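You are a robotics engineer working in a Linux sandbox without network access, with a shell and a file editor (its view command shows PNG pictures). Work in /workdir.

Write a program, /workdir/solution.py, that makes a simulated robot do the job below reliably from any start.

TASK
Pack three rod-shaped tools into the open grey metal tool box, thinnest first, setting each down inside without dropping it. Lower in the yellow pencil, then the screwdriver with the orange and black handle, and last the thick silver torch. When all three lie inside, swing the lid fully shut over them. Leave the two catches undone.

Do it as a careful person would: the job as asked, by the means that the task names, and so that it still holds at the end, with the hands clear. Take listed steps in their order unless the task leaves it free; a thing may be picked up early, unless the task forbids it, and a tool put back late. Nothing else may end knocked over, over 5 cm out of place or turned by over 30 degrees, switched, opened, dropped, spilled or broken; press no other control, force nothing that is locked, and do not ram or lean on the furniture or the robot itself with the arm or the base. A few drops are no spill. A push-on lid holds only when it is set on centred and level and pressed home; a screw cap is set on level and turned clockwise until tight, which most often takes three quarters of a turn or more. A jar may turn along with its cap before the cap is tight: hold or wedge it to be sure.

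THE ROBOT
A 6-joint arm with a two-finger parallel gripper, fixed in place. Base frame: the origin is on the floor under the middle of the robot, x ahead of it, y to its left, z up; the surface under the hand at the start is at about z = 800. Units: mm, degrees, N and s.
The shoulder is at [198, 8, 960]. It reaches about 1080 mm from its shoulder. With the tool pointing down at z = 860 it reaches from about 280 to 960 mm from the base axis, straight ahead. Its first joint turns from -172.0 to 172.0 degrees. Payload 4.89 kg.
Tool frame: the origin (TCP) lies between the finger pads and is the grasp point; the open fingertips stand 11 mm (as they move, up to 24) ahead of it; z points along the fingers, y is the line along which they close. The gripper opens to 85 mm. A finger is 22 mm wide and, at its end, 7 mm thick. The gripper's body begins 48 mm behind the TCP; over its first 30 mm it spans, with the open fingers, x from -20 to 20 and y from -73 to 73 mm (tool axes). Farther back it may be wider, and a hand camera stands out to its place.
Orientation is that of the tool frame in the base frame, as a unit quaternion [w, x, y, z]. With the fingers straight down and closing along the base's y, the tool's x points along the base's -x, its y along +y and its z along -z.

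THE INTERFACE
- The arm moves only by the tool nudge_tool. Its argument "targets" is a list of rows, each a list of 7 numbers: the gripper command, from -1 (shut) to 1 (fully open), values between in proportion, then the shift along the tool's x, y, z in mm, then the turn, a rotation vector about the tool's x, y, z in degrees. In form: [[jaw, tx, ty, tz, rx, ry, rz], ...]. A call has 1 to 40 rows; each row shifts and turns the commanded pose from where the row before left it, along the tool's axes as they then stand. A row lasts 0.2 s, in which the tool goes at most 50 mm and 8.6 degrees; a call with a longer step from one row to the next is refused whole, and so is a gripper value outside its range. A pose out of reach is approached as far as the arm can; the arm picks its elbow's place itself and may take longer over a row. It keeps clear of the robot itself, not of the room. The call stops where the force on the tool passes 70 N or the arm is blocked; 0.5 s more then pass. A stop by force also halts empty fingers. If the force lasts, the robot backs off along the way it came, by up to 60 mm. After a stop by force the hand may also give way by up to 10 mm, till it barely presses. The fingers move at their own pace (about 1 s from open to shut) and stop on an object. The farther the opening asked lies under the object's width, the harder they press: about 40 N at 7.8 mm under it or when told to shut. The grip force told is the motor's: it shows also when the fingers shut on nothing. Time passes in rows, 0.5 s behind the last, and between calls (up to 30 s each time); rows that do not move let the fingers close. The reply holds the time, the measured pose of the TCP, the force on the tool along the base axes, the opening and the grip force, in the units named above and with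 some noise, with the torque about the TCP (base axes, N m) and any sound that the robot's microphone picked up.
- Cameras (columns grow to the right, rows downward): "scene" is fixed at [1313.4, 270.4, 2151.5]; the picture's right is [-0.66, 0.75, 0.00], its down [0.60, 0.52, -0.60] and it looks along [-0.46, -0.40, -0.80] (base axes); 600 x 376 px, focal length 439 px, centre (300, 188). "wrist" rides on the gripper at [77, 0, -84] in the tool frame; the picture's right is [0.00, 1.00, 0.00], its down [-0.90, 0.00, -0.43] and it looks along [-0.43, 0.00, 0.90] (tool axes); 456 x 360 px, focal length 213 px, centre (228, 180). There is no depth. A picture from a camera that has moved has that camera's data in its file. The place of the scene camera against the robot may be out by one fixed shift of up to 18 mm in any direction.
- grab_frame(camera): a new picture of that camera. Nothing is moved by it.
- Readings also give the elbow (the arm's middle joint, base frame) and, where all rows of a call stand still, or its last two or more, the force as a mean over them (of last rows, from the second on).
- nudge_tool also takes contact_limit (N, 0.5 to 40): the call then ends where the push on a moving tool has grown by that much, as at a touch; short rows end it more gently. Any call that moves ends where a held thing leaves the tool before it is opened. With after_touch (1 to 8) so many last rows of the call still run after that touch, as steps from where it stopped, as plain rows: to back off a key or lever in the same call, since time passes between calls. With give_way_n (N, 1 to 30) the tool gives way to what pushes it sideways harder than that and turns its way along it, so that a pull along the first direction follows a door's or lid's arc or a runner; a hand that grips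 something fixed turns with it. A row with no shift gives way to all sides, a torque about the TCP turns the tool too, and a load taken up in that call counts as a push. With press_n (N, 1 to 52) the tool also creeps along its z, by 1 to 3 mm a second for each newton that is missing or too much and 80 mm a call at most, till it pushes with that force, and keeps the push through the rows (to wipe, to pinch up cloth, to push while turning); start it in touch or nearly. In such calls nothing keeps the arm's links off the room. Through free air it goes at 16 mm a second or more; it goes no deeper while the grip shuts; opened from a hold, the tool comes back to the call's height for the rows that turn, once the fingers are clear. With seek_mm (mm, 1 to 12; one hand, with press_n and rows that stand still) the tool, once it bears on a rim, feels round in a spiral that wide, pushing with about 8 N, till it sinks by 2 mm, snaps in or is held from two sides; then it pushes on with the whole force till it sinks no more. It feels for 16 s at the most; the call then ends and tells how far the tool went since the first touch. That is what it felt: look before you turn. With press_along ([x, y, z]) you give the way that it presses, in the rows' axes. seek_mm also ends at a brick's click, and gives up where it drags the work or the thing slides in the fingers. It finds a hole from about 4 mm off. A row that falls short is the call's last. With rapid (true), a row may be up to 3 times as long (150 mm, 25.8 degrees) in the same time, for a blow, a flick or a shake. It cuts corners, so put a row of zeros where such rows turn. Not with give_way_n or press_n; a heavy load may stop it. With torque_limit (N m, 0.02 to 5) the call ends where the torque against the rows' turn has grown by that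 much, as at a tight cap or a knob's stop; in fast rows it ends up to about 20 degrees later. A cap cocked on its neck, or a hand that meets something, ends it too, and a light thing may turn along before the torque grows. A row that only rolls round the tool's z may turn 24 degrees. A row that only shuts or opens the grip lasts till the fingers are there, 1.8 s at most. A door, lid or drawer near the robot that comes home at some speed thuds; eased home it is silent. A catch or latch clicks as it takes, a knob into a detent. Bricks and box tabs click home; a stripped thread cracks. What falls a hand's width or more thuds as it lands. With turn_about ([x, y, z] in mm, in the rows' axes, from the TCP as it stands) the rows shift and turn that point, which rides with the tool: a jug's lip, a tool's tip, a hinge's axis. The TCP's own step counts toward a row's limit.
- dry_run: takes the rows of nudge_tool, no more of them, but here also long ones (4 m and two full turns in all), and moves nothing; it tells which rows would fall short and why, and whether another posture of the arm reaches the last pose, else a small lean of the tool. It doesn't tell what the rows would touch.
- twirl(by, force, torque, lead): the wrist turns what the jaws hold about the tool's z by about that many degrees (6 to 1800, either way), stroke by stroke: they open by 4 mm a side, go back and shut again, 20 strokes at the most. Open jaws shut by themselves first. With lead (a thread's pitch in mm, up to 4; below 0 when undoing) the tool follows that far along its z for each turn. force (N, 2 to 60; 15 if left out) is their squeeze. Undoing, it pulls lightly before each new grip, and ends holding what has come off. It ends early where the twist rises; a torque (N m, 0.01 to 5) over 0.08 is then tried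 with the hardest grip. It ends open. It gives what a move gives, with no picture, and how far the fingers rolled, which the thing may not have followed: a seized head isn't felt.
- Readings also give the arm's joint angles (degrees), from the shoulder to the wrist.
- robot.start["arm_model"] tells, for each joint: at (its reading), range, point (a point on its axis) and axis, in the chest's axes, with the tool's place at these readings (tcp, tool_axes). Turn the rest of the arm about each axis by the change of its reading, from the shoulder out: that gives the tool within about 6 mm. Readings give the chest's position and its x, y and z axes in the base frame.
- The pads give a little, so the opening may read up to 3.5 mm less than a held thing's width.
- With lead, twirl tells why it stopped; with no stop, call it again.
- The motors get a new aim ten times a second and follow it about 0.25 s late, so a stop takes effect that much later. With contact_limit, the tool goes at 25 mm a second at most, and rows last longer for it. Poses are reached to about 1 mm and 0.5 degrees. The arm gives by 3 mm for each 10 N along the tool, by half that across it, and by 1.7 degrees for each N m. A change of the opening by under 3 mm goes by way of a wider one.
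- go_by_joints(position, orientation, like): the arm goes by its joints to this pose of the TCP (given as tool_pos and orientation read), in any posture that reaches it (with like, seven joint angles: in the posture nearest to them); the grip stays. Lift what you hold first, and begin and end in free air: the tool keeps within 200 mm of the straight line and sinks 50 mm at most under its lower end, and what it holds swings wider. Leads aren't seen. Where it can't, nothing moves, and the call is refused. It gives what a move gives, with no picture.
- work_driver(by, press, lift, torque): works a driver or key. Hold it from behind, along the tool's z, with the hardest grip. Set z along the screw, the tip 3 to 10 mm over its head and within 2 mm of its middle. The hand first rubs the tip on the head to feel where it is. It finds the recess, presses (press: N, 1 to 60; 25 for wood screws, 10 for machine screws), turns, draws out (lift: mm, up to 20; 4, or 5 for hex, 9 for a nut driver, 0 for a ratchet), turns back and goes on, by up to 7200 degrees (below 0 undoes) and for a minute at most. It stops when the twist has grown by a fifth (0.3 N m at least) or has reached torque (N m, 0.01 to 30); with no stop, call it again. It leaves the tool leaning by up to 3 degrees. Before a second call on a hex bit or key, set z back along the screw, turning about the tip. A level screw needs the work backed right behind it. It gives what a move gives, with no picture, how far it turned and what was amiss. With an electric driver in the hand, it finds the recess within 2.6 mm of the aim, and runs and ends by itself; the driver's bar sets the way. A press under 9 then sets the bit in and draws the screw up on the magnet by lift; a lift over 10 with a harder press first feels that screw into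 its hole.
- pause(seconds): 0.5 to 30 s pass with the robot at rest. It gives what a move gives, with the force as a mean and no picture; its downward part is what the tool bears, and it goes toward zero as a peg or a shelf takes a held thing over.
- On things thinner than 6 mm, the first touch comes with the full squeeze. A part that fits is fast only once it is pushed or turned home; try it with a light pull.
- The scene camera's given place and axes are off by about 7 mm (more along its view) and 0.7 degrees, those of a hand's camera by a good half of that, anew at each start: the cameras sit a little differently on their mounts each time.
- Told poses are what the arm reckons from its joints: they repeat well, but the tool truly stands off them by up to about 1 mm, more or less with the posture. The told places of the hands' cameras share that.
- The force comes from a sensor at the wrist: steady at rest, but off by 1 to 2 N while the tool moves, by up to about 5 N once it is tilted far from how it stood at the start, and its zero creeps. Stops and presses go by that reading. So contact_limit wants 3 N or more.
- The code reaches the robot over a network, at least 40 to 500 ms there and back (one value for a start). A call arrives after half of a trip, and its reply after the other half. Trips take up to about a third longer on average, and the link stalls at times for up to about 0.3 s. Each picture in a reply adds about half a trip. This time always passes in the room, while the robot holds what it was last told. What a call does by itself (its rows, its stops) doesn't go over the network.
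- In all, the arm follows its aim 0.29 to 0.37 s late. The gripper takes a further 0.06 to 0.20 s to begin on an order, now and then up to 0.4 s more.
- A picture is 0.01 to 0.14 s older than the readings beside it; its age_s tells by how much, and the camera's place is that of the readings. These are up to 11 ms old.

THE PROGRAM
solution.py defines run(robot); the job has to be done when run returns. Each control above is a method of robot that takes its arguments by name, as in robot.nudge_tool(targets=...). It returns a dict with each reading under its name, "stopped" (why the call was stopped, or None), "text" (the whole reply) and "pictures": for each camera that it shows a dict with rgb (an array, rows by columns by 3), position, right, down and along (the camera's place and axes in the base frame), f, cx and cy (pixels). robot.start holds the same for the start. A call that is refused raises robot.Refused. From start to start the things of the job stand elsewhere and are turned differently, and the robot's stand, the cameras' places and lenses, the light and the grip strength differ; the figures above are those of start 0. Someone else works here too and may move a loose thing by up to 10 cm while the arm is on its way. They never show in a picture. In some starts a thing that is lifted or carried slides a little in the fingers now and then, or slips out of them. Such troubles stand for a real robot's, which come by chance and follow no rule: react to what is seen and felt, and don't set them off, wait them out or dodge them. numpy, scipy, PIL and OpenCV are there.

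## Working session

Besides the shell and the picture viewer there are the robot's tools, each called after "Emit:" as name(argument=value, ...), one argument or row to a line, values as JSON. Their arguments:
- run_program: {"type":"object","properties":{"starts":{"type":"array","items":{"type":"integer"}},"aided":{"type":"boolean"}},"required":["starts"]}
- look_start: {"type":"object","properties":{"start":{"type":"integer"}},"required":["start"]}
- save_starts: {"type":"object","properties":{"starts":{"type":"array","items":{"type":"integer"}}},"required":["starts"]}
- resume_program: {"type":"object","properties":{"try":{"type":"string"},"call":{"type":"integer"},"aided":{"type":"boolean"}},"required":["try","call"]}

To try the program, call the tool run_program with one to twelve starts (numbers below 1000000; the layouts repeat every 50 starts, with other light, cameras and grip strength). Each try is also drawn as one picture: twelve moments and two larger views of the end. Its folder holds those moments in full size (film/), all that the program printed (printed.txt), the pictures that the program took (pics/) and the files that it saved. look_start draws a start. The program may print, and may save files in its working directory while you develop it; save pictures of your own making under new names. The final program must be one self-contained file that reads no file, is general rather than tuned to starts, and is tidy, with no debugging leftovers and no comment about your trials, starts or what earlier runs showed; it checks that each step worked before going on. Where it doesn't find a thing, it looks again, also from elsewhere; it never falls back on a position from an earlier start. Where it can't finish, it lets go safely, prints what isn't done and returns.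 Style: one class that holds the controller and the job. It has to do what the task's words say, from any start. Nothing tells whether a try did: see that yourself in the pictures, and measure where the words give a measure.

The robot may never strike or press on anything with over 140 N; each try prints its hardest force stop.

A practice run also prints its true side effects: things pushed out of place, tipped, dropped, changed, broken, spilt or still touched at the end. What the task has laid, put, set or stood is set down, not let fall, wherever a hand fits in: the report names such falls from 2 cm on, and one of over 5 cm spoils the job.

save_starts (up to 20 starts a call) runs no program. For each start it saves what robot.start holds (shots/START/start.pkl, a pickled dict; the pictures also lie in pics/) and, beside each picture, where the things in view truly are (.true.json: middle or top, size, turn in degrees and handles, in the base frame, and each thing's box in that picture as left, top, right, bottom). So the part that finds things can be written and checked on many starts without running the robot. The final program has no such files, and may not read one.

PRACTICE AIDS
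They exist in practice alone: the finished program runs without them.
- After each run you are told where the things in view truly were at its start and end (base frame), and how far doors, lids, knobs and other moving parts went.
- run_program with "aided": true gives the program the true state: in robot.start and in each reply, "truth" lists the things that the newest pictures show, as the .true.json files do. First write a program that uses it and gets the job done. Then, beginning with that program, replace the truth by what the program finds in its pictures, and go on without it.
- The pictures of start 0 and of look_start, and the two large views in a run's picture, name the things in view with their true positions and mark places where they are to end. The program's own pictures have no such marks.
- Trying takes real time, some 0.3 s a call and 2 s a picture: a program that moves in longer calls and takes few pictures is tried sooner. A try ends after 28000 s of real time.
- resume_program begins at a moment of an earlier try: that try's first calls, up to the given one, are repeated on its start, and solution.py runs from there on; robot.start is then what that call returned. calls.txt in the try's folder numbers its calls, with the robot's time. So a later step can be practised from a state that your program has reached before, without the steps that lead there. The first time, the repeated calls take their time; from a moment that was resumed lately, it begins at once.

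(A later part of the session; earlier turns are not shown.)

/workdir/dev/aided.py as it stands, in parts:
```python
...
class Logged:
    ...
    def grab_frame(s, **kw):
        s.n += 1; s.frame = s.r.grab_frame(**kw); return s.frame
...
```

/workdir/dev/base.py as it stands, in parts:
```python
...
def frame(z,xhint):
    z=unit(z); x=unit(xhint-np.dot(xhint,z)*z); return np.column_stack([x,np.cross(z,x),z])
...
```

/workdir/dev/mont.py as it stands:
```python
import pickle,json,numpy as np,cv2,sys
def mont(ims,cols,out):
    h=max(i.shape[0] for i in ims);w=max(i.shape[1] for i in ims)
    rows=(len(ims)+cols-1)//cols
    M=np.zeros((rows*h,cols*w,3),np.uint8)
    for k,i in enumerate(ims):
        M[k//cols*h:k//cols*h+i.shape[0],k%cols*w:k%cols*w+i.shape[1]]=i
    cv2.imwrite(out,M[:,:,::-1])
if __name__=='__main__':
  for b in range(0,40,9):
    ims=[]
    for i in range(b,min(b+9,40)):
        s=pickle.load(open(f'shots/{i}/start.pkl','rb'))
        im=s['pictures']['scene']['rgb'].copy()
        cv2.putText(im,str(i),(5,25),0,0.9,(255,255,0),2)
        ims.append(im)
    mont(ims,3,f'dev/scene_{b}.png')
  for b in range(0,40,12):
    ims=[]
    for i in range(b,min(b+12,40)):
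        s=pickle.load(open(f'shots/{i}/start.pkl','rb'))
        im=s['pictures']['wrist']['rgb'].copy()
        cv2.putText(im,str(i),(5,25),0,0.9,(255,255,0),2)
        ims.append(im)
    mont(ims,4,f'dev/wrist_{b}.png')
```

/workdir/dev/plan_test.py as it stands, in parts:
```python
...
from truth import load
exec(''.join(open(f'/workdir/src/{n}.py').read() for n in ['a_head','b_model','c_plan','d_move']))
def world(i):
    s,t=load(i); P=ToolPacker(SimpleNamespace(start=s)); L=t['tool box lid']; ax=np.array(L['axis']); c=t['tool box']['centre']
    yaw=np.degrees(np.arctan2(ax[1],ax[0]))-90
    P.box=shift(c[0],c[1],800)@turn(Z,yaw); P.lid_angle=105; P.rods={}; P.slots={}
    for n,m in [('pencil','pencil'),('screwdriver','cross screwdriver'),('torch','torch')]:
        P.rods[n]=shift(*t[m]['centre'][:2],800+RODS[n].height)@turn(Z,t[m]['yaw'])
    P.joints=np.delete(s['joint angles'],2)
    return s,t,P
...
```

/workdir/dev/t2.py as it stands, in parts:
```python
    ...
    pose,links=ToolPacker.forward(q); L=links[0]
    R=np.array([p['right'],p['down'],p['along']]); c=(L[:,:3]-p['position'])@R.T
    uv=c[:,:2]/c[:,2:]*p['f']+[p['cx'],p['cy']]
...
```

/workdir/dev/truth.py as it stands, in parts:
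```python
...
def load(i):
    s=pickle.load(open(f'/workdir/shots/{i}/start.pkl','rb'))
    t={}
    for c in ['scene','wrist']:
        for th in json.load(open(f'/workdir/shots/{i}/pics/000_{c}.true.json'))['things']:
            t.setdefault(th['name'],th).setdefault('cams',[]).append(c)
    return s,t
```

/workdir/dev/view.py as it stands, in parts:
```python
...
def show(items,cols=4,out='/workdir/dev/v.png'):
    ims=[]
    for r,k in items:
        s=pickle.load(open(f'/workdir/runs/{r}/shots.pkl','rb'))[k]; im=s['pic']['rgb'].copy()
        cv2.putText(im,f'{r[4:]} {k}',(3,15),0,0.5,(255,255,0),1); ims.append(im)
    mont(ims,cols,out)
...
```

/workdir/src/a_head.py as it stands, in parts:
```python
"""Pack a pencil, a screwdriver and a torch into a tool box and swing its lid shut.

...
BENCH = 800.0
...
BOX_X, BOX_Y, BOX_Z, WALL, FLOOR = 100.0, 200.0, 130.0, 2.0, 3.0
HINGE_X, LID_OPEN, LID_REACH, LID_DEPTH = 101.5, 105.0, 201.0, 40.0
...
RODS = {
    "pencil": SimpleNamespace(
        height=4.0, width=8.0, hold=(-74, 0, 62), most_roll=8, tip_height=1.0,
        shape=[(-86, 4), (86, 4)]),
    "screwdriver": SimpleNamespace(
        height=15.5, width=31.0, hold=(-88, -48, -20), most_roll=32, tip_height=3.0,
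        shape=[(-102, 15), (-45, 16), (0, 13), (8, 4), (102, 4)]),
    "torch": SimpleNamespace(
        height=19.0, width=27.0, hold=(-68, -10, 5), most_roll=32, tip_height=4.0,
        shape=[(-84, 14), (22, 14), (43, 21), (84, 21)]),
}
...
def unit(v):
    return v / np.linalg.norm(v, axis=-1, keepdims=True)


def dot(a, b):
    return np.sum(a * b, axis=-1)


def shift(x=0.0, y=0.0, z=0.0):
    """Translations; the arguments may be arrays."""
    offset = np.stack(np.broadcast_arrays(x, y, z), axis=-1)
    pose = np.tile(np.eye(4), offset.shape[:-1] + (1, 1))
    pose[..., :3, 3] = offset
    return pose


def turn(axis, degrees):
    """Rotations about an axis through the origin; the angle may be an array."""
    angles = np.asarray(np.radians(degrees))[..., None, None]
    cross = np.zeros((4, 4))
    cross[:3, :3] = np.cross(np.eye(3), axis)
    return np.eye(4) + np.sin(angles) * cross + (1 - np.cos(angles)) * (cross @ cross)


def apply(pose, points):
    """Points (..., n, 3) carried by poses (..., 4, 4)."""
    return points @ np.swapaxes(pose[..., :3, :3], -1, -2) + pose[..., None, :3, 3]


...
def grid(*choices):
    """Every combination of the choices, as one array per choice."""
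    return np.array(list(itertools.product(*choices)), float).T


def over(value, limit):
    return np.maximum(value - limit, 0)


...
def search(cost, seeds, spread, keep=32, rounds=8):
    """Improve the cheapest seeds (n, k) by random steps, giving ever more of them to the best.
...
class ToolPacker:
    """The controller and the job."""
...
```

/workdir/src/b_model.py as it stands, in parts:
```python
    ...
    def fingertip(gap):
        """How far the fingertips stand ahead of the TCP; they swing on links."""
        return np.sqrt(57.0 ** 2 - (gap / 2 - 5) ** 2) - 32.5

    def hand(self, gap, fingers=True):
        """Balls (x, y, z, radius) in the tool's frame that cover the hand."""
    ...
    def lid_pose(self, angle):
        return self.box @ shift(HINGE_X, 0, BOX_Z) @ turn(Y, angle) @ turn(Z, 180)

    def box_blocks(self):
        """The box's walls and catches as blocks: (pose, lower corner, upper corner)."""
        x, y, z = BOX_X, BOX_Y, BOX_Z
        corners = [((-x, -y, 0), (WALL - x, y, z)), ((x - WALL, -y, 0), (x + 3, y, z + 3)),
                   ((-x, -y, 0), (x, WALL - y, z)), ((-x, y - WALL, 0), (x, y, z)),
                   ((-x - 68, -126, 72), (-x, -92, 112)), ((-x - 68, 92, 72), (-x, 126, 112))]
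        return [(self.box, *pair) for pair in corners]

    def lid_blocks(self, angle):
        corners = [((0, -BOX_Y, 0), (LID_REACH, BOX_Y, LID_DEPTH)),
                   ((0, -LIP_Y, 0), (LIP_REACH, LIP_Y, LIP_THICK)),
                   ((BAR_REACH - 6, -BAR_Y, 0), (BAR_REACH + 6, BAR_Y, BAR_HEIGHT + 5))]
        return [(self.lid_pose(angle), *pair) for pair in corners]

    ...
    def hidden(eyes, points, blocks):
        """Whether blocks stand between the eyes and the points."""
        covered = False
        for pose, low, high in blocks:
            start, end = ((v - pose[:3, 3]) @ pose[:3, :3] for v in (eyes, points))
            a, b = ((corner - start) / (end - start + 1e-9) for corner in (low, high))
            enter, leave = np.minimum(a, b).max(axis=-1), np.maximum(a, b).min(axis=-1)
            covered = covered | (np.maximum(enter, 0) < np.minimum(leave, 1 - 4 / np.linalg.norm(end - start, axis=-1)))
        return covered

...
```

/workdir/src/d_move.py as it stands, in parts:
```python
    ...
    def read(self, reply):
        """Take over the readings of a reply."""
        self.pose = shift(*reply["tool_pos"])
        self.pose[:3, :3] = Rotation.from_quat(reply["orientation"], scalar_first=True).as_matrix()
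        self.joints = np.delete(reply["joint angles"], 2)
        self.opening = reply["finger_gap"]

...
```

View /workdir/dev/v.png

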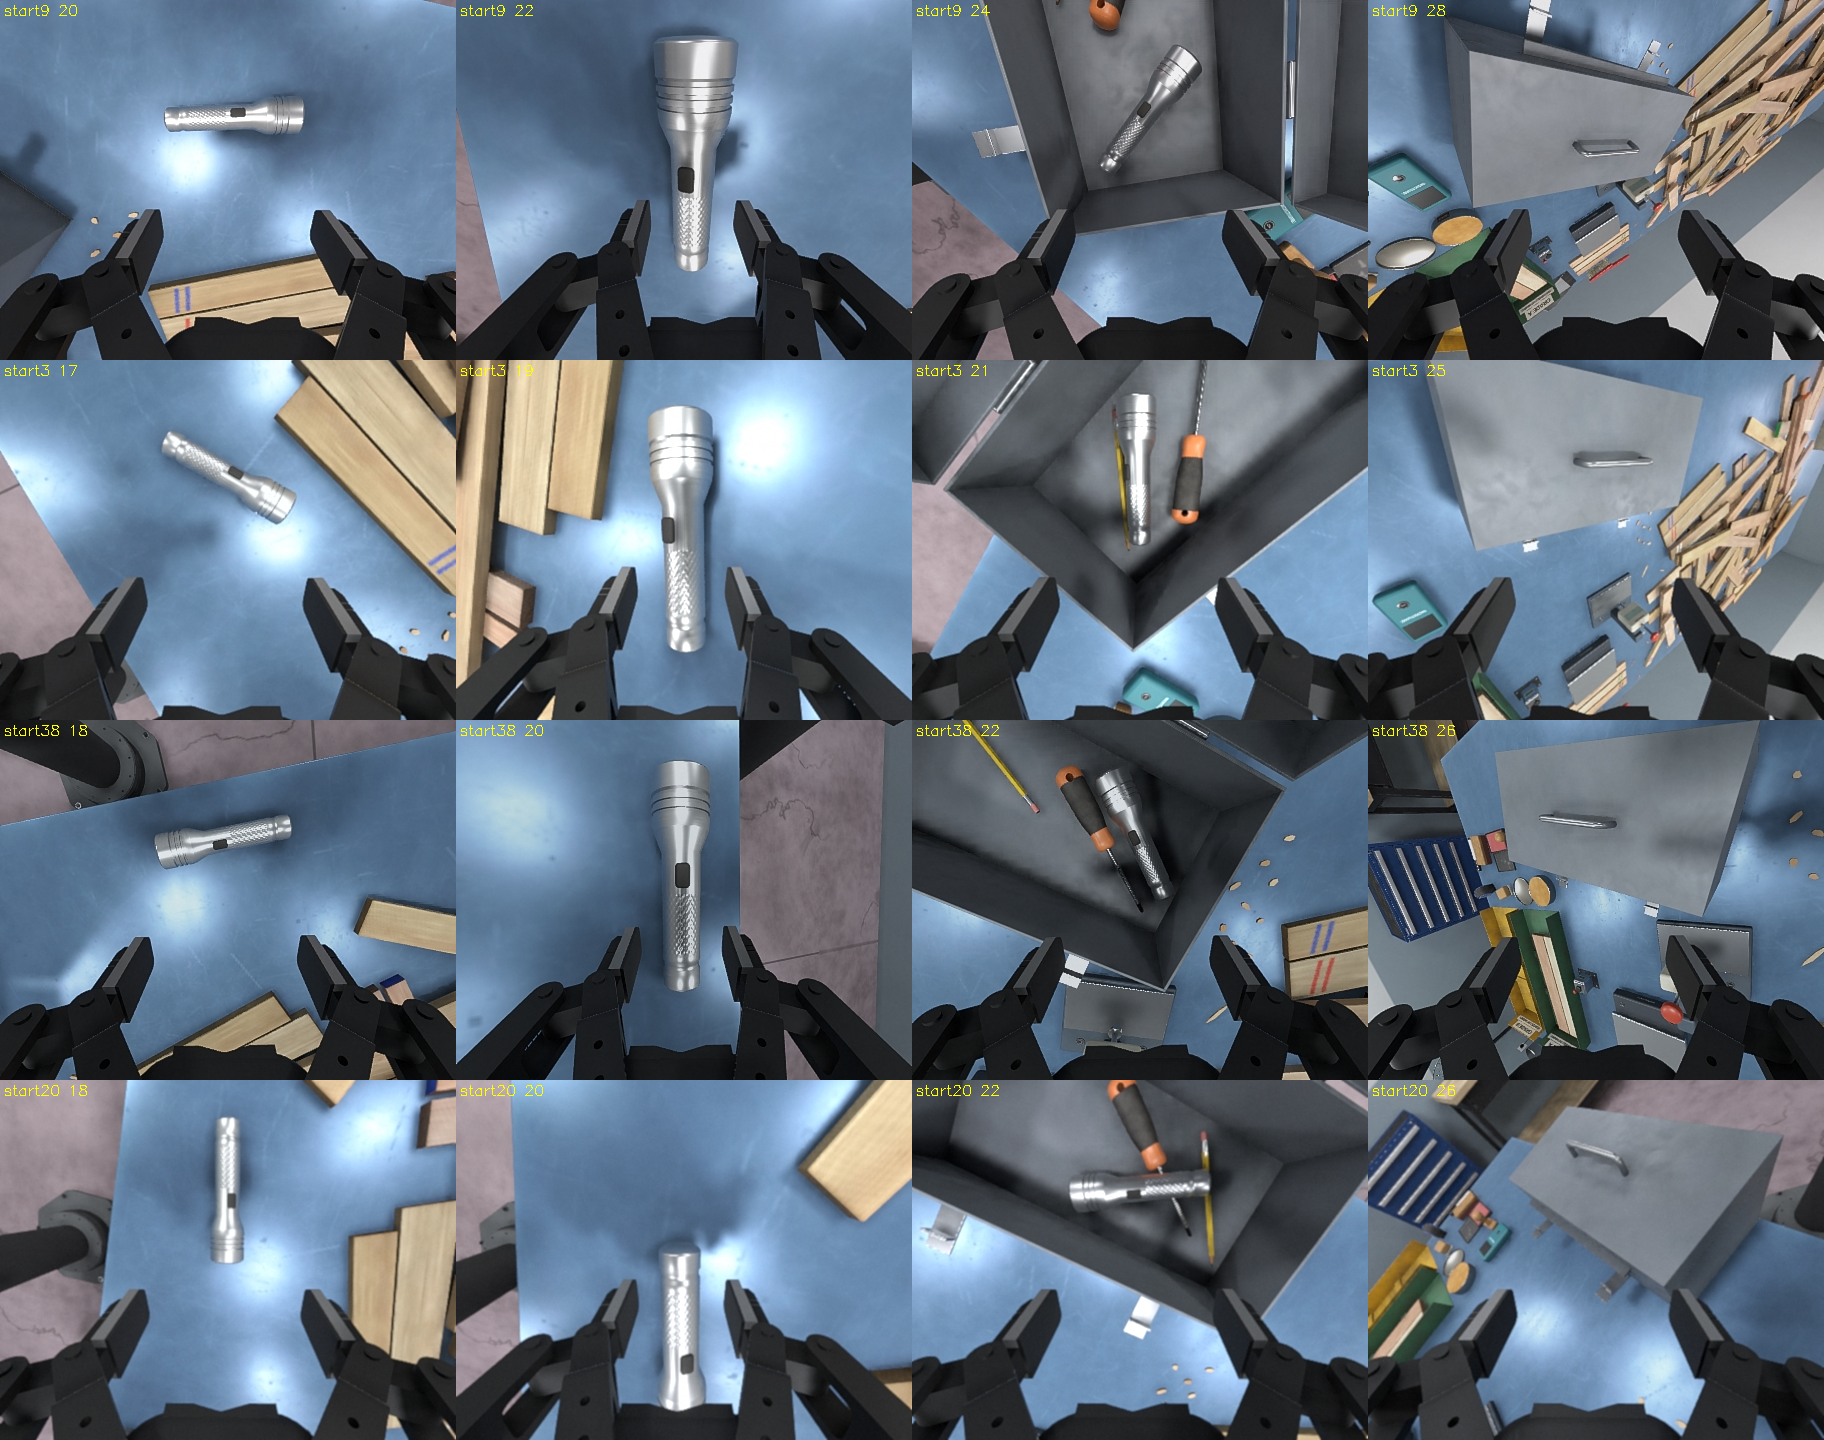

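```bash
cd /workdir; cat > src/e_see.py <<'E'
    # ------------------------------------------------------------------ seeing

    def snap(self, camera):
        """Take a picture. Its colours are kept as logarithms, so that shadows drop out of ratios."""
        picture = self.robot.grab_frame(camera=camera)["pictures"][camera]
        told = shift(*picture["position"])
        told[:3, :3] = np.transpose([picture[axis] for axis in ("right", "down", "along")])
        logs = np.log(cv2.GaussianBlur(np.float32(picture["rgb"]), (0, 0), 0.6) + 6)
        view = SimpleNamespace(told=told, on_hand=camera == "wrist", f=picture["f"], logs=logs,
                               centre=np.array([picture["cx"], picture["cy"]]) - 0.5)
        if view.on_hand:
            inner, tip = max(self.opening / 2 - 2, 0), self.fingertip(self.opening) + 3
            for block in [((-15, 15), (side * inner, side * (inner + 16)), (-45, tip)) for side in (1, -1)] + [
                    ((-24, 24), (side * inner, side * 78), (-60, tip - 36)) for side in (1, -1)] + [
                    ((-24, 24), (-60, 60), (-70, -44))]:
                corners = self.project(view, apply(self.pose, grid(*block).T))
                cv2.fillConvexPoly(logs, cv2.convexHull(np.int32(corners)), (np.nan,) * 3)
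        return view

    def camera(self, view, mount=None):
        """The pose of a view's camera, corrected for how it sits on the hand."""
        mount = (self.mount if mount is None else mount) * view.on_hand
        offset = shift(*mount[:3])
        offset[:3, :3] = Rotation.from_rotvec(mount[3:], degrees=True).as_matrix()
        return view.told @ offset

    def project(self, view, points, mount=None):
        camera = self.camera(view, mount)
        seen = (points - camera[:3, 3]) @ camera[:3, :3]
        return view.centre + view.f * seen[..., :2] / np.maximum(seen[..., 2:], 1)

    @staticmethod
    def sample(image, pixels):
        """The image's values at pixels (n, ..., 2); NaN outside the picture and on the hand."""
        flat = np.float32(pixels.reshape(len(pixels), -1, 2))
        values = cv2.remap(image, flat, None, cv2.INTER_LINEAR, borderValue=(np.nan,) * 4)
        return values.reshape(pixels.shape[:-1] + image.shape[2:])

    @staticmethod
    def colour(view, name):
        """How much each pixel has of a colour; a good match stands out from its ground by 1."""
        red, green, blue = cv2.split(view.logs)
        tint = abs(red - blue + 0.1) + 1.5 * abs(red + blue - 2 * green)
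        if name == "steel":
            texture = cv2.GaussianBlur(abs(green - cv2.GaussianBlur(green, (0, 0), 1.5)), (0, 0), 1.0)
            return 0.5 * green - 2 * np.minimum(tint, 0.5) + 6 * np.minimum(texture, 0.08)
        return {"yellow": green - blue - 2 * over(red - green, 0.3) - 2 * over(green - red, 0.4),
                "orange": 1.5 * (red - green), "black": -1.6 * blue,
                "grey": np.clip(2 - 5 * tint, 0, 1) * (green < 5.3)}[name]

    # The box

    def box_edges(self, angle, spacing=12):
        """Points on the edges of the box and its lid, and their directions, in the box's frame."""
        def outline(x0, x1, y, z):
            return list(itertools.pairwise([(x0, -y, z), (x1, -y, z), (x1, y, z), (x0, y, z), (x0, -y, z)]))

        x, y = BOX_X, BOX_Y
        body = outline(-x, x, y, 0) + outline(WALL - x, x - WALL, y - WALL, FLOOR) + outline(1 - x, x - 1, y - 1, BOX_Z)
        body += [((a, b, 0), (a, b, BOX_Z)) for a in (-x, x) for b in (-y, y)]
        lid = outline(2, LID_REACH - 1, y - 1, 0) + outline(1, LID_REACH, y, LID_DEPTH)
        lid += [((a, b, 0), (a, b, LID_DEPTH)) for a in (1, LID_REACH) for b in (-y, y)]
        lines = np.vstack([body, apply(np.linalg.inv(self.box) @ self.lid_pose(angle), np.array(lid, float))])
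        points = [np.linspace(a, b, int(np.linalg.norm(b - a) / spacing) + 2)[1:-1] for a, b in lines]
        return np.vstack(points), np.repeat(unit(lines[:, 1] - lines[:, 0]), list(map(len, points)), axis=0)

    def edge_matches(self, view, angle, reach):
        """For the edge points in sight: their indices, the best edge within reach pixels of each,
        the direction across that edge, and its strength from 0 to 1."""
        points, directions = self.box_edges(angle)
        points = apply(self.box, points)
        pixels = self.project(view, points)
        across = unit(self.project(view, points + directions @ self.box[:3, :3].T) - pixels)[:, ::-1] * (1, -1)
        steps = np.arange(-reach - 1, reach + 1.1, 0.5)
        strips = pixels[:, None, None] + steps[:, None, None] * across[:, None, None]
        profile = self.sample(view.logs, strips + np.arange(-2, 3)[:, None] * across[:, None, None, ::-1] * (1, -1)).mean(axis=2)
        contrast = np.linalg.norm(profile[:, 4:] - profile[:, :-4], axis=-1)
        walls = self.box_blocks() + self.lid_blocks(angle)
        seen = np.flatnonzero(~self.hidden(self.camera(view)[:3, 3], points, walls) & ~np.isnan(contrast).any(axis=1))
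        contrast, steps = contrast[seen], steps[2:-2]
        peaks = contrast * (contrast == ndimage.maximum_filter1d(contrast, 5, axis=1))
        peaks[:, [0, -1]] = 0
        strength = peaks / (peaks + 0.2)
        best = np.argmax(strength * (1 - 0.4 * (steps / reach) ** 2), axis=1)
        return seen, pixels[seen] + steps[best, None] * across[seen], across[seen], strength[np.arange(len(seen)), best]

    def box_support(self, views, angle):
        """How well the pictures bear out the edges of the box with its lid at that angle, from 0 to 1."""
        strengths = np.concatenate([self.edge_matches(view, angle, 2)[3] for view in views])
        return strengths.sum() / (len(strengths) + 20)

    def fit_box(self, views, reaches, calibrate=False):
        """Move the box's model onto the edges in the pictures; with calibrate, the camera's mount too."""
        for reach in reaches:
            matches = [self.edge_matches(view, self.lid_angle, reach) for view in views]
            points = self.box_edges(self.lid_angle)[0]

            def misses(change):
                placed = apply(self.box @ shift(*change[:2]) @ turn(Z, change[2]), points)
                mount = change[3:] if calibrate else None
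                parts = [strength * dot(self.project(view, placed[seen], mount) - found, across)
                         for view, (seen, found, across, strength) in zip(views, matches)]
                return np.concatenate(parts + [change / np.array([40, 40, 10, 6, 6, 6, 0.6, 0.6, 0.6])[:len(change)]])

            start = np.r_[0.0, 0.0, 0.0, self.mount if calibrate else []]
            change = least_squares(misses, start, loss="cauchy", f_scale=0.12 * reach).x
            self.box = self.box @ shift(*change[:2]) @ turn(Z, change[2])
            if calibrate:
                self.mount = change[3:]

    def find_box(self, views):
        """Search the whole bench for a grey body of the box's shape, then try its edges."""
        self.box = np.eye(4)
        lid = apply(self.lid_pose(self.lid_angle), grid((40, 115, 190), (-180, -60, 60, 180), (20,)).T)
        filling = np.vstack([grid((-85, 0, 85), (-185, -62, 62, 185), (15, 115)).T, lid])
        greys = [cv2.GaussianBlur(self.colour(view, "grey"), (0, 0), 2) for view in views]

        def cost(x, y, yaw):
            points = apply(shift(x, y, BENCH) @ turn(Z, yaw), filling)
            grey = np.array([self.sample(image, self.project(view, points)) for view, image in zip(views, greys)])
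            return -np.mean(np.nansum(grey, axis=0) / (np.sum(~np.isnan(grey), axis=0) + 0.3), axis=1)

        seeds = grid(range(-200, 1101, 40), range(-1100, 1101, 40), range(0, 360, 20)).T
        seeds = seeds[abs(np.hypot(seeds[:, 0], seeds[:, 1]) - 750) < 380]
        fits = []
        for x, y, yaw in search(cost, seeds, (20, 20, 10), keep=12, rounds=6)[0]:
            self.box = shift(x, y, BENCH) @ turn(Z, yaw)
            self.fit_box(views, (12, 8, 5))
            fits.append((self.box_support(views, self.lid_angle), self.box))
        self.box = max(fits, key=lambda fit: fit[0])[1]

    # The rods

    def rod_match(self, name, view, images, poses):
        """How well a rod at each of the poses explains the picture, from 0 to 1.

        At stations along its axis, each part must stand out by its colour from the ground on both
        sides, and just beyond the rod's ends it must not.
        """
        spec = RODS[name]
        eye = self.camera(view)[:3, 3]
        total = weights = 0
        for colour, first, last, weight in spec.parts:
            along = np.linspace(first, last, 2 + int((last - first) / 14))
            axis = apply(poses, np.outer(along, X))
            side = unit(np.cross(poses[:, None, :3, 0], axis - eye))
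            radius = np.interp(along, *np.transpose(spec.shape))[:, None]
            rim = radius + np.maximum(2.5 * np.linalg.norm(axis - eye, axis=-1, keepdims=True) / view.f, 0.3 * radius)
            offsets = np.concatenate(np.broadcast_arrays(radius * (-0.65, 0, 0.65), rim * (-1, 1)[0], rim)[:1] + (-rim, rim), axis=-1) if False else np.concatenate([np.broadcast_to(radius * (-0.65, 0, 0.65), rim.shape[:2] + (3,)), -rim, rim], axis=-1)
            values = self.sample(images[colour], self.project(view, axis[:, :, None] + offsets[..., None] * side[:, :, None]))
            inside, left, right = values[..., :3].mean(axis=-1), values[..., 3], values[..., 4]
            contrast = np.clip(inside - np.maximum(left, right) + 0.15 * abs(left - right), 0, 1.5)
            total += weight * np.nansum(np.tanh(1.5 * contrast), axis=1) / len(along)
            weights += max(weight, 0) * np.mean(~np.isnan(contrast), axis=1)
        return total / np.maximum(weights + 0.1, 0.6)

    def rod_images(self, name, view):
        """The rod's colours in a picture, with what the box hides at the rod's height left out."""
        camera = self.camera(view)
        rows, columns = np.indices(view.logs.shape[:2])
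        rays = np.dstack([(np.dstack([columns, rows]) - view.centre) / view.f, np.ones(rows.shape)]) @ camera[:3, :3].T
        ground = camera[:3, 3] + rays * ((BENCH + RODS[name].height - camera[2, 3]) / np.minimum(rays[..., 2:], -0.01))
        hidden = self.hidden(camera[:3, 3], ground, self.box_blocks() + self.lid_blocks(self.lid_angle))
        return {part[0]: np.where(hidden, np.nan, self.colour(view, part[0])) for part in RODS[name].parts}, ground

    def lying(self, name, x, y, yaw):
        """The poses of a rod that lies at (x, y, yaw), on the bench or on the box's floor."""
        pose = shift(x, y, BENCH + RODS[name].height) @ turn(Z, yaw)
        in_box = np.all(abs((np.linalg.inv(self.box) @ pose)[..., :2, 3]) < (BOX_X, BOX_Y), axis=-1)
        return shift(0, 0, FLOOR * in_box) @ pose

    def find_rods(self, name, view):
        """The likeliest poses of a rod in a picture, with their matches, best first."""
        images, ground = self.rod_images(name, view)
        colour, first, last, _ = RODS[name].parts[0]
        image = np.nan_to_num(images[colour], nan=np.nanmedian(images[colour]))
        size = 2 * int(2.5 * RODS[name].width * view.f / (view.told[2, 3] - BENCH)) + 7
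        odds = over(cv2.morphologyEx(image, cv2.MORPH_TOPHAT, np.ones((size, size))), 0.25) + 1e-6
        odds = np.minimum(odds, 1) * (abs(np.hypot(ground[..., 0], ground[..., 1]) - 700) < 500)
        random = np.random.default_rng(0)
        spots = random.choice(ground.reshape(-1, 3), 16000, p=odds.ravel() / odds.sum())
        yaw = random.uniform(0, 360, len(spots))
        middles = (shift(*spots.T) @ turn(Z, yaw) @ shift(-(first + last) / 2))[:, :2, 3]
        places, costs = search(lambda *place: -self.rod_match(name, view, images, self.lying(name, *place)),
                               np.c_[middles, yaw], (8, 8, 4), keep=48, rounds=12)
        return list(zip(-costs, self.lying(name, *places.T)))

E
python3 - <<'E'
s=open('/workdir/src/e_see.py').read()
a=s.index("            offsets = np.concatenate(np.broadcast_arrays"); b=s.index("            values = self.sample(images[colour]")
s=s[:a]+"            offsets = radius * (-0.65, 0, 0.65, 0, 0) + rim * (0, 0, 0, -1, 1)\n"+s[b:]
open('/workdir/src/e_see.py','w').write(s)
s=open('/workdir/src/a_head.py').read()
s=s.replace('''        shape=[(-86, 4), (86, 4)]),''','''        shape=[(-86, 4), (86, 4)],
        parts=[("yellow", -61, 70, 0.9), ("orange", -84, -78, 0.1), ("yellow", -74, -66, -0.1),
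               ("yellow", 86, 100, -0.15), ("yellow", -104, -90, -0.15)]),''')
s=s.replace('''        shape=[(-102, 15), (-45, 16), (0, 13), (8, 4), (102, 4)]),''','''        shape=[(-102, 15), (-45, 16), (0, 13), (8, 4), (102, 4)],
        parts=[("orange", -18, 1, 0.3), ("orange", -99, -89, 0.25), ("black", -82, -25, 0.3),
               ("steel", 14, 85, 0.15), ("orange", -76, -30, -0.4)]),''')
s=s.replace('''        shape=[(-84, 14), (22, 14), (43, 21), (84, 21)]),''','''        shape=[(-84, 14), (22, 14), (43, 21), (84, 21)],
        parts=[("steel", -81, -8, 0.5), ("steel", 22, 81, 0.5), ("steel", 90, 102, -0.15),
               ("steel", -102, -90, -0.15)]),''')
open('/workdir/src/a_head.py','w').write(s)
s=open('/workdir/src/b_model.py').read()
s=s.replace("np.minimum(leave, 1 - 4 / np.linalg.norm(end - start, axis=-1))","np.minimum(leave, 1 - 3 / np.linalg.norm(end - start, axis=-1))")
open('/workdir/src/b_model.py','w').write(s)
E
cat > dev/see.py <<'E'
import sys,time,pickle,glob; sys.path.insert(0,'/workdir/dev')
exec(''.join(open(f'/workdir/src/{n}.py').read() for n in ['a_head','b_model','c_plan','d_move','e_see']))
from mont import mont
cv2.setNumThreads(1)
NAMES = {'pencil': 'pencil', 'screwdriver': 'cross screwdriver', 'torch': 'torch'}
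def packer():
    P=ToolPacker.__new__(ToolPacker); P.mount=np.zeros(6); P.box=None; P.lid_angle=105.; P.rods={}; P.slots={}; P.gap=85; P.load=np.empty((0,4)); return P
def mkview(P,s):
    P.robot=SimpleNamespace(grab_frame=lambda camera:{'pictures':{camera:s['pic']}}); P.pose=s['tool']; P.opening=s['opening']
    v=P.snap(s['camera']); v.rgb=s['pic']['rgb']; return v
def shots(r): return pickle.load(open(f'/workdir/runs/{r}/shots.pkl','rb'))
def truebox(t):
    L=t['tool box lid']; ax=L['axis']; a=np.degrees(np.arctan2(ax[1],ax[0]))-90
    a+=0.5*((t['tool box']['yaw']-a+90)%180-90)
    return shift(*t['tool box']['centre'][:2],BENCH)@turn(Z,a)
def boxerr(P,T):
    d=np.linalg.inv(T)@P.box; return np.r_[d[:2,3],np.degrees(np.arctan2(d[1,0],d[0,0]))].round(1)
def drawbox(P,v,k=2):
    im=cv2.resize(v.rgb,None,fx=k,fy=k,interpolation=cv2.INTER_CUBIC); m=cv2.resize(np.uint8(np.isnan(v.logs[...,0])),None,fx=k,fy=k); im[m>0,0]=90
    seen,found,across,st=P.edge_matches(v,P.lid_angle,2); px=P.project(v,apply(P.box,P.box_edges(P.lid_angle)[0]))[seen]
    for p,w in zip(px,st): cv2.circle(im,tuple(np.int32(np.round((p+.5)*k-.5))),1,(int(255*(1-w)),int(255*w),0),-1)
    return im
RUNS=sorted(r.split('/')[-2] for r in glob.glob('/workdir/runs/*/shots.pkl'))
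E
cat > dev/box_test.py <<'E'
from see import *
ims=[]
for r in RUNS:
    S=shots(r); P=packer(); V=[mkview(P,s) for s in S[:7]]; T=truebox(next(s['truth'] for s in S if 'tool box lid' in s['truth'] and 'tool box' in s['truth']))
    t0=time.time(); P.find_box(V[1:5]); e0=boxerr(P,T); s0=P.box_support(V[1:5],105); t1=time.time()-t0
    P.box=T@shift(6,-5)@turn(Z,1.5)
    P.fit_box(V[5:7],(12,8,5,3,2,2),True)
    print(r,e0,f'{s0:.2f} {t1:.0f}s',boxerr(P,T),f'{P.box_support(V[5:7],105):.2f}',P.mount.round(1))
    ims+=[drawbox(P,v) for v in V[5:7]]
mont(ims[:6],2,'/workdir/dev/v.png')
E
cd dev; OMP_NUM_THREADS=1 python3 box_test.py
```

```text
009_start6 [-3.6 -5.2 -0.3] 0.62 2s [ 1.5 -0.8 -0.5] 0.66 [ 2.6  4.8 -4.  -0.4 -0.1 -0. ]
010_start14 [-5.2 -2.3 -1.3] 0.51 1s [-0.3 -2.9  1.7] 0.69 [ 5.7  9.4  6.1  0.6  0.4 -1.7]
010_start20 [  12.3   -3.2 -179.8] 0.40 1s [ 1.3 -0.7  0.1] 0.58 [ 0.2  4.  -1.1 -0.3 -0.1 -0. ]
010_start3 [ 4.5 -7.   0.3] 0.58 1s [ 0.8  2.2 -2.2] 0.63 [ 2.9  0.3 -0.4 -0.6 -0.8  1.7]
010_start38 [-0.3 -2.8  0.3] 0.57 2s [ 2.8 -3.6  3.6] 0.68 [ 0.5 -0.1 -9.  -0.2  1.3 -2.7]
010_start5 [-3.9 -5.7 -0.3] 0.56 1s [ 2.6  3.2 -5. ] 0.68 [  4.6  -2.7 -12.2  -0.1  -1.4   4.5]
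010_start9 [92.5 14.7 90.3] 0.34 1s [-0.3  0.9 -0.5] 0.66 [-16.2   6.8  -0.2   0.2   1.1   0.4]
```

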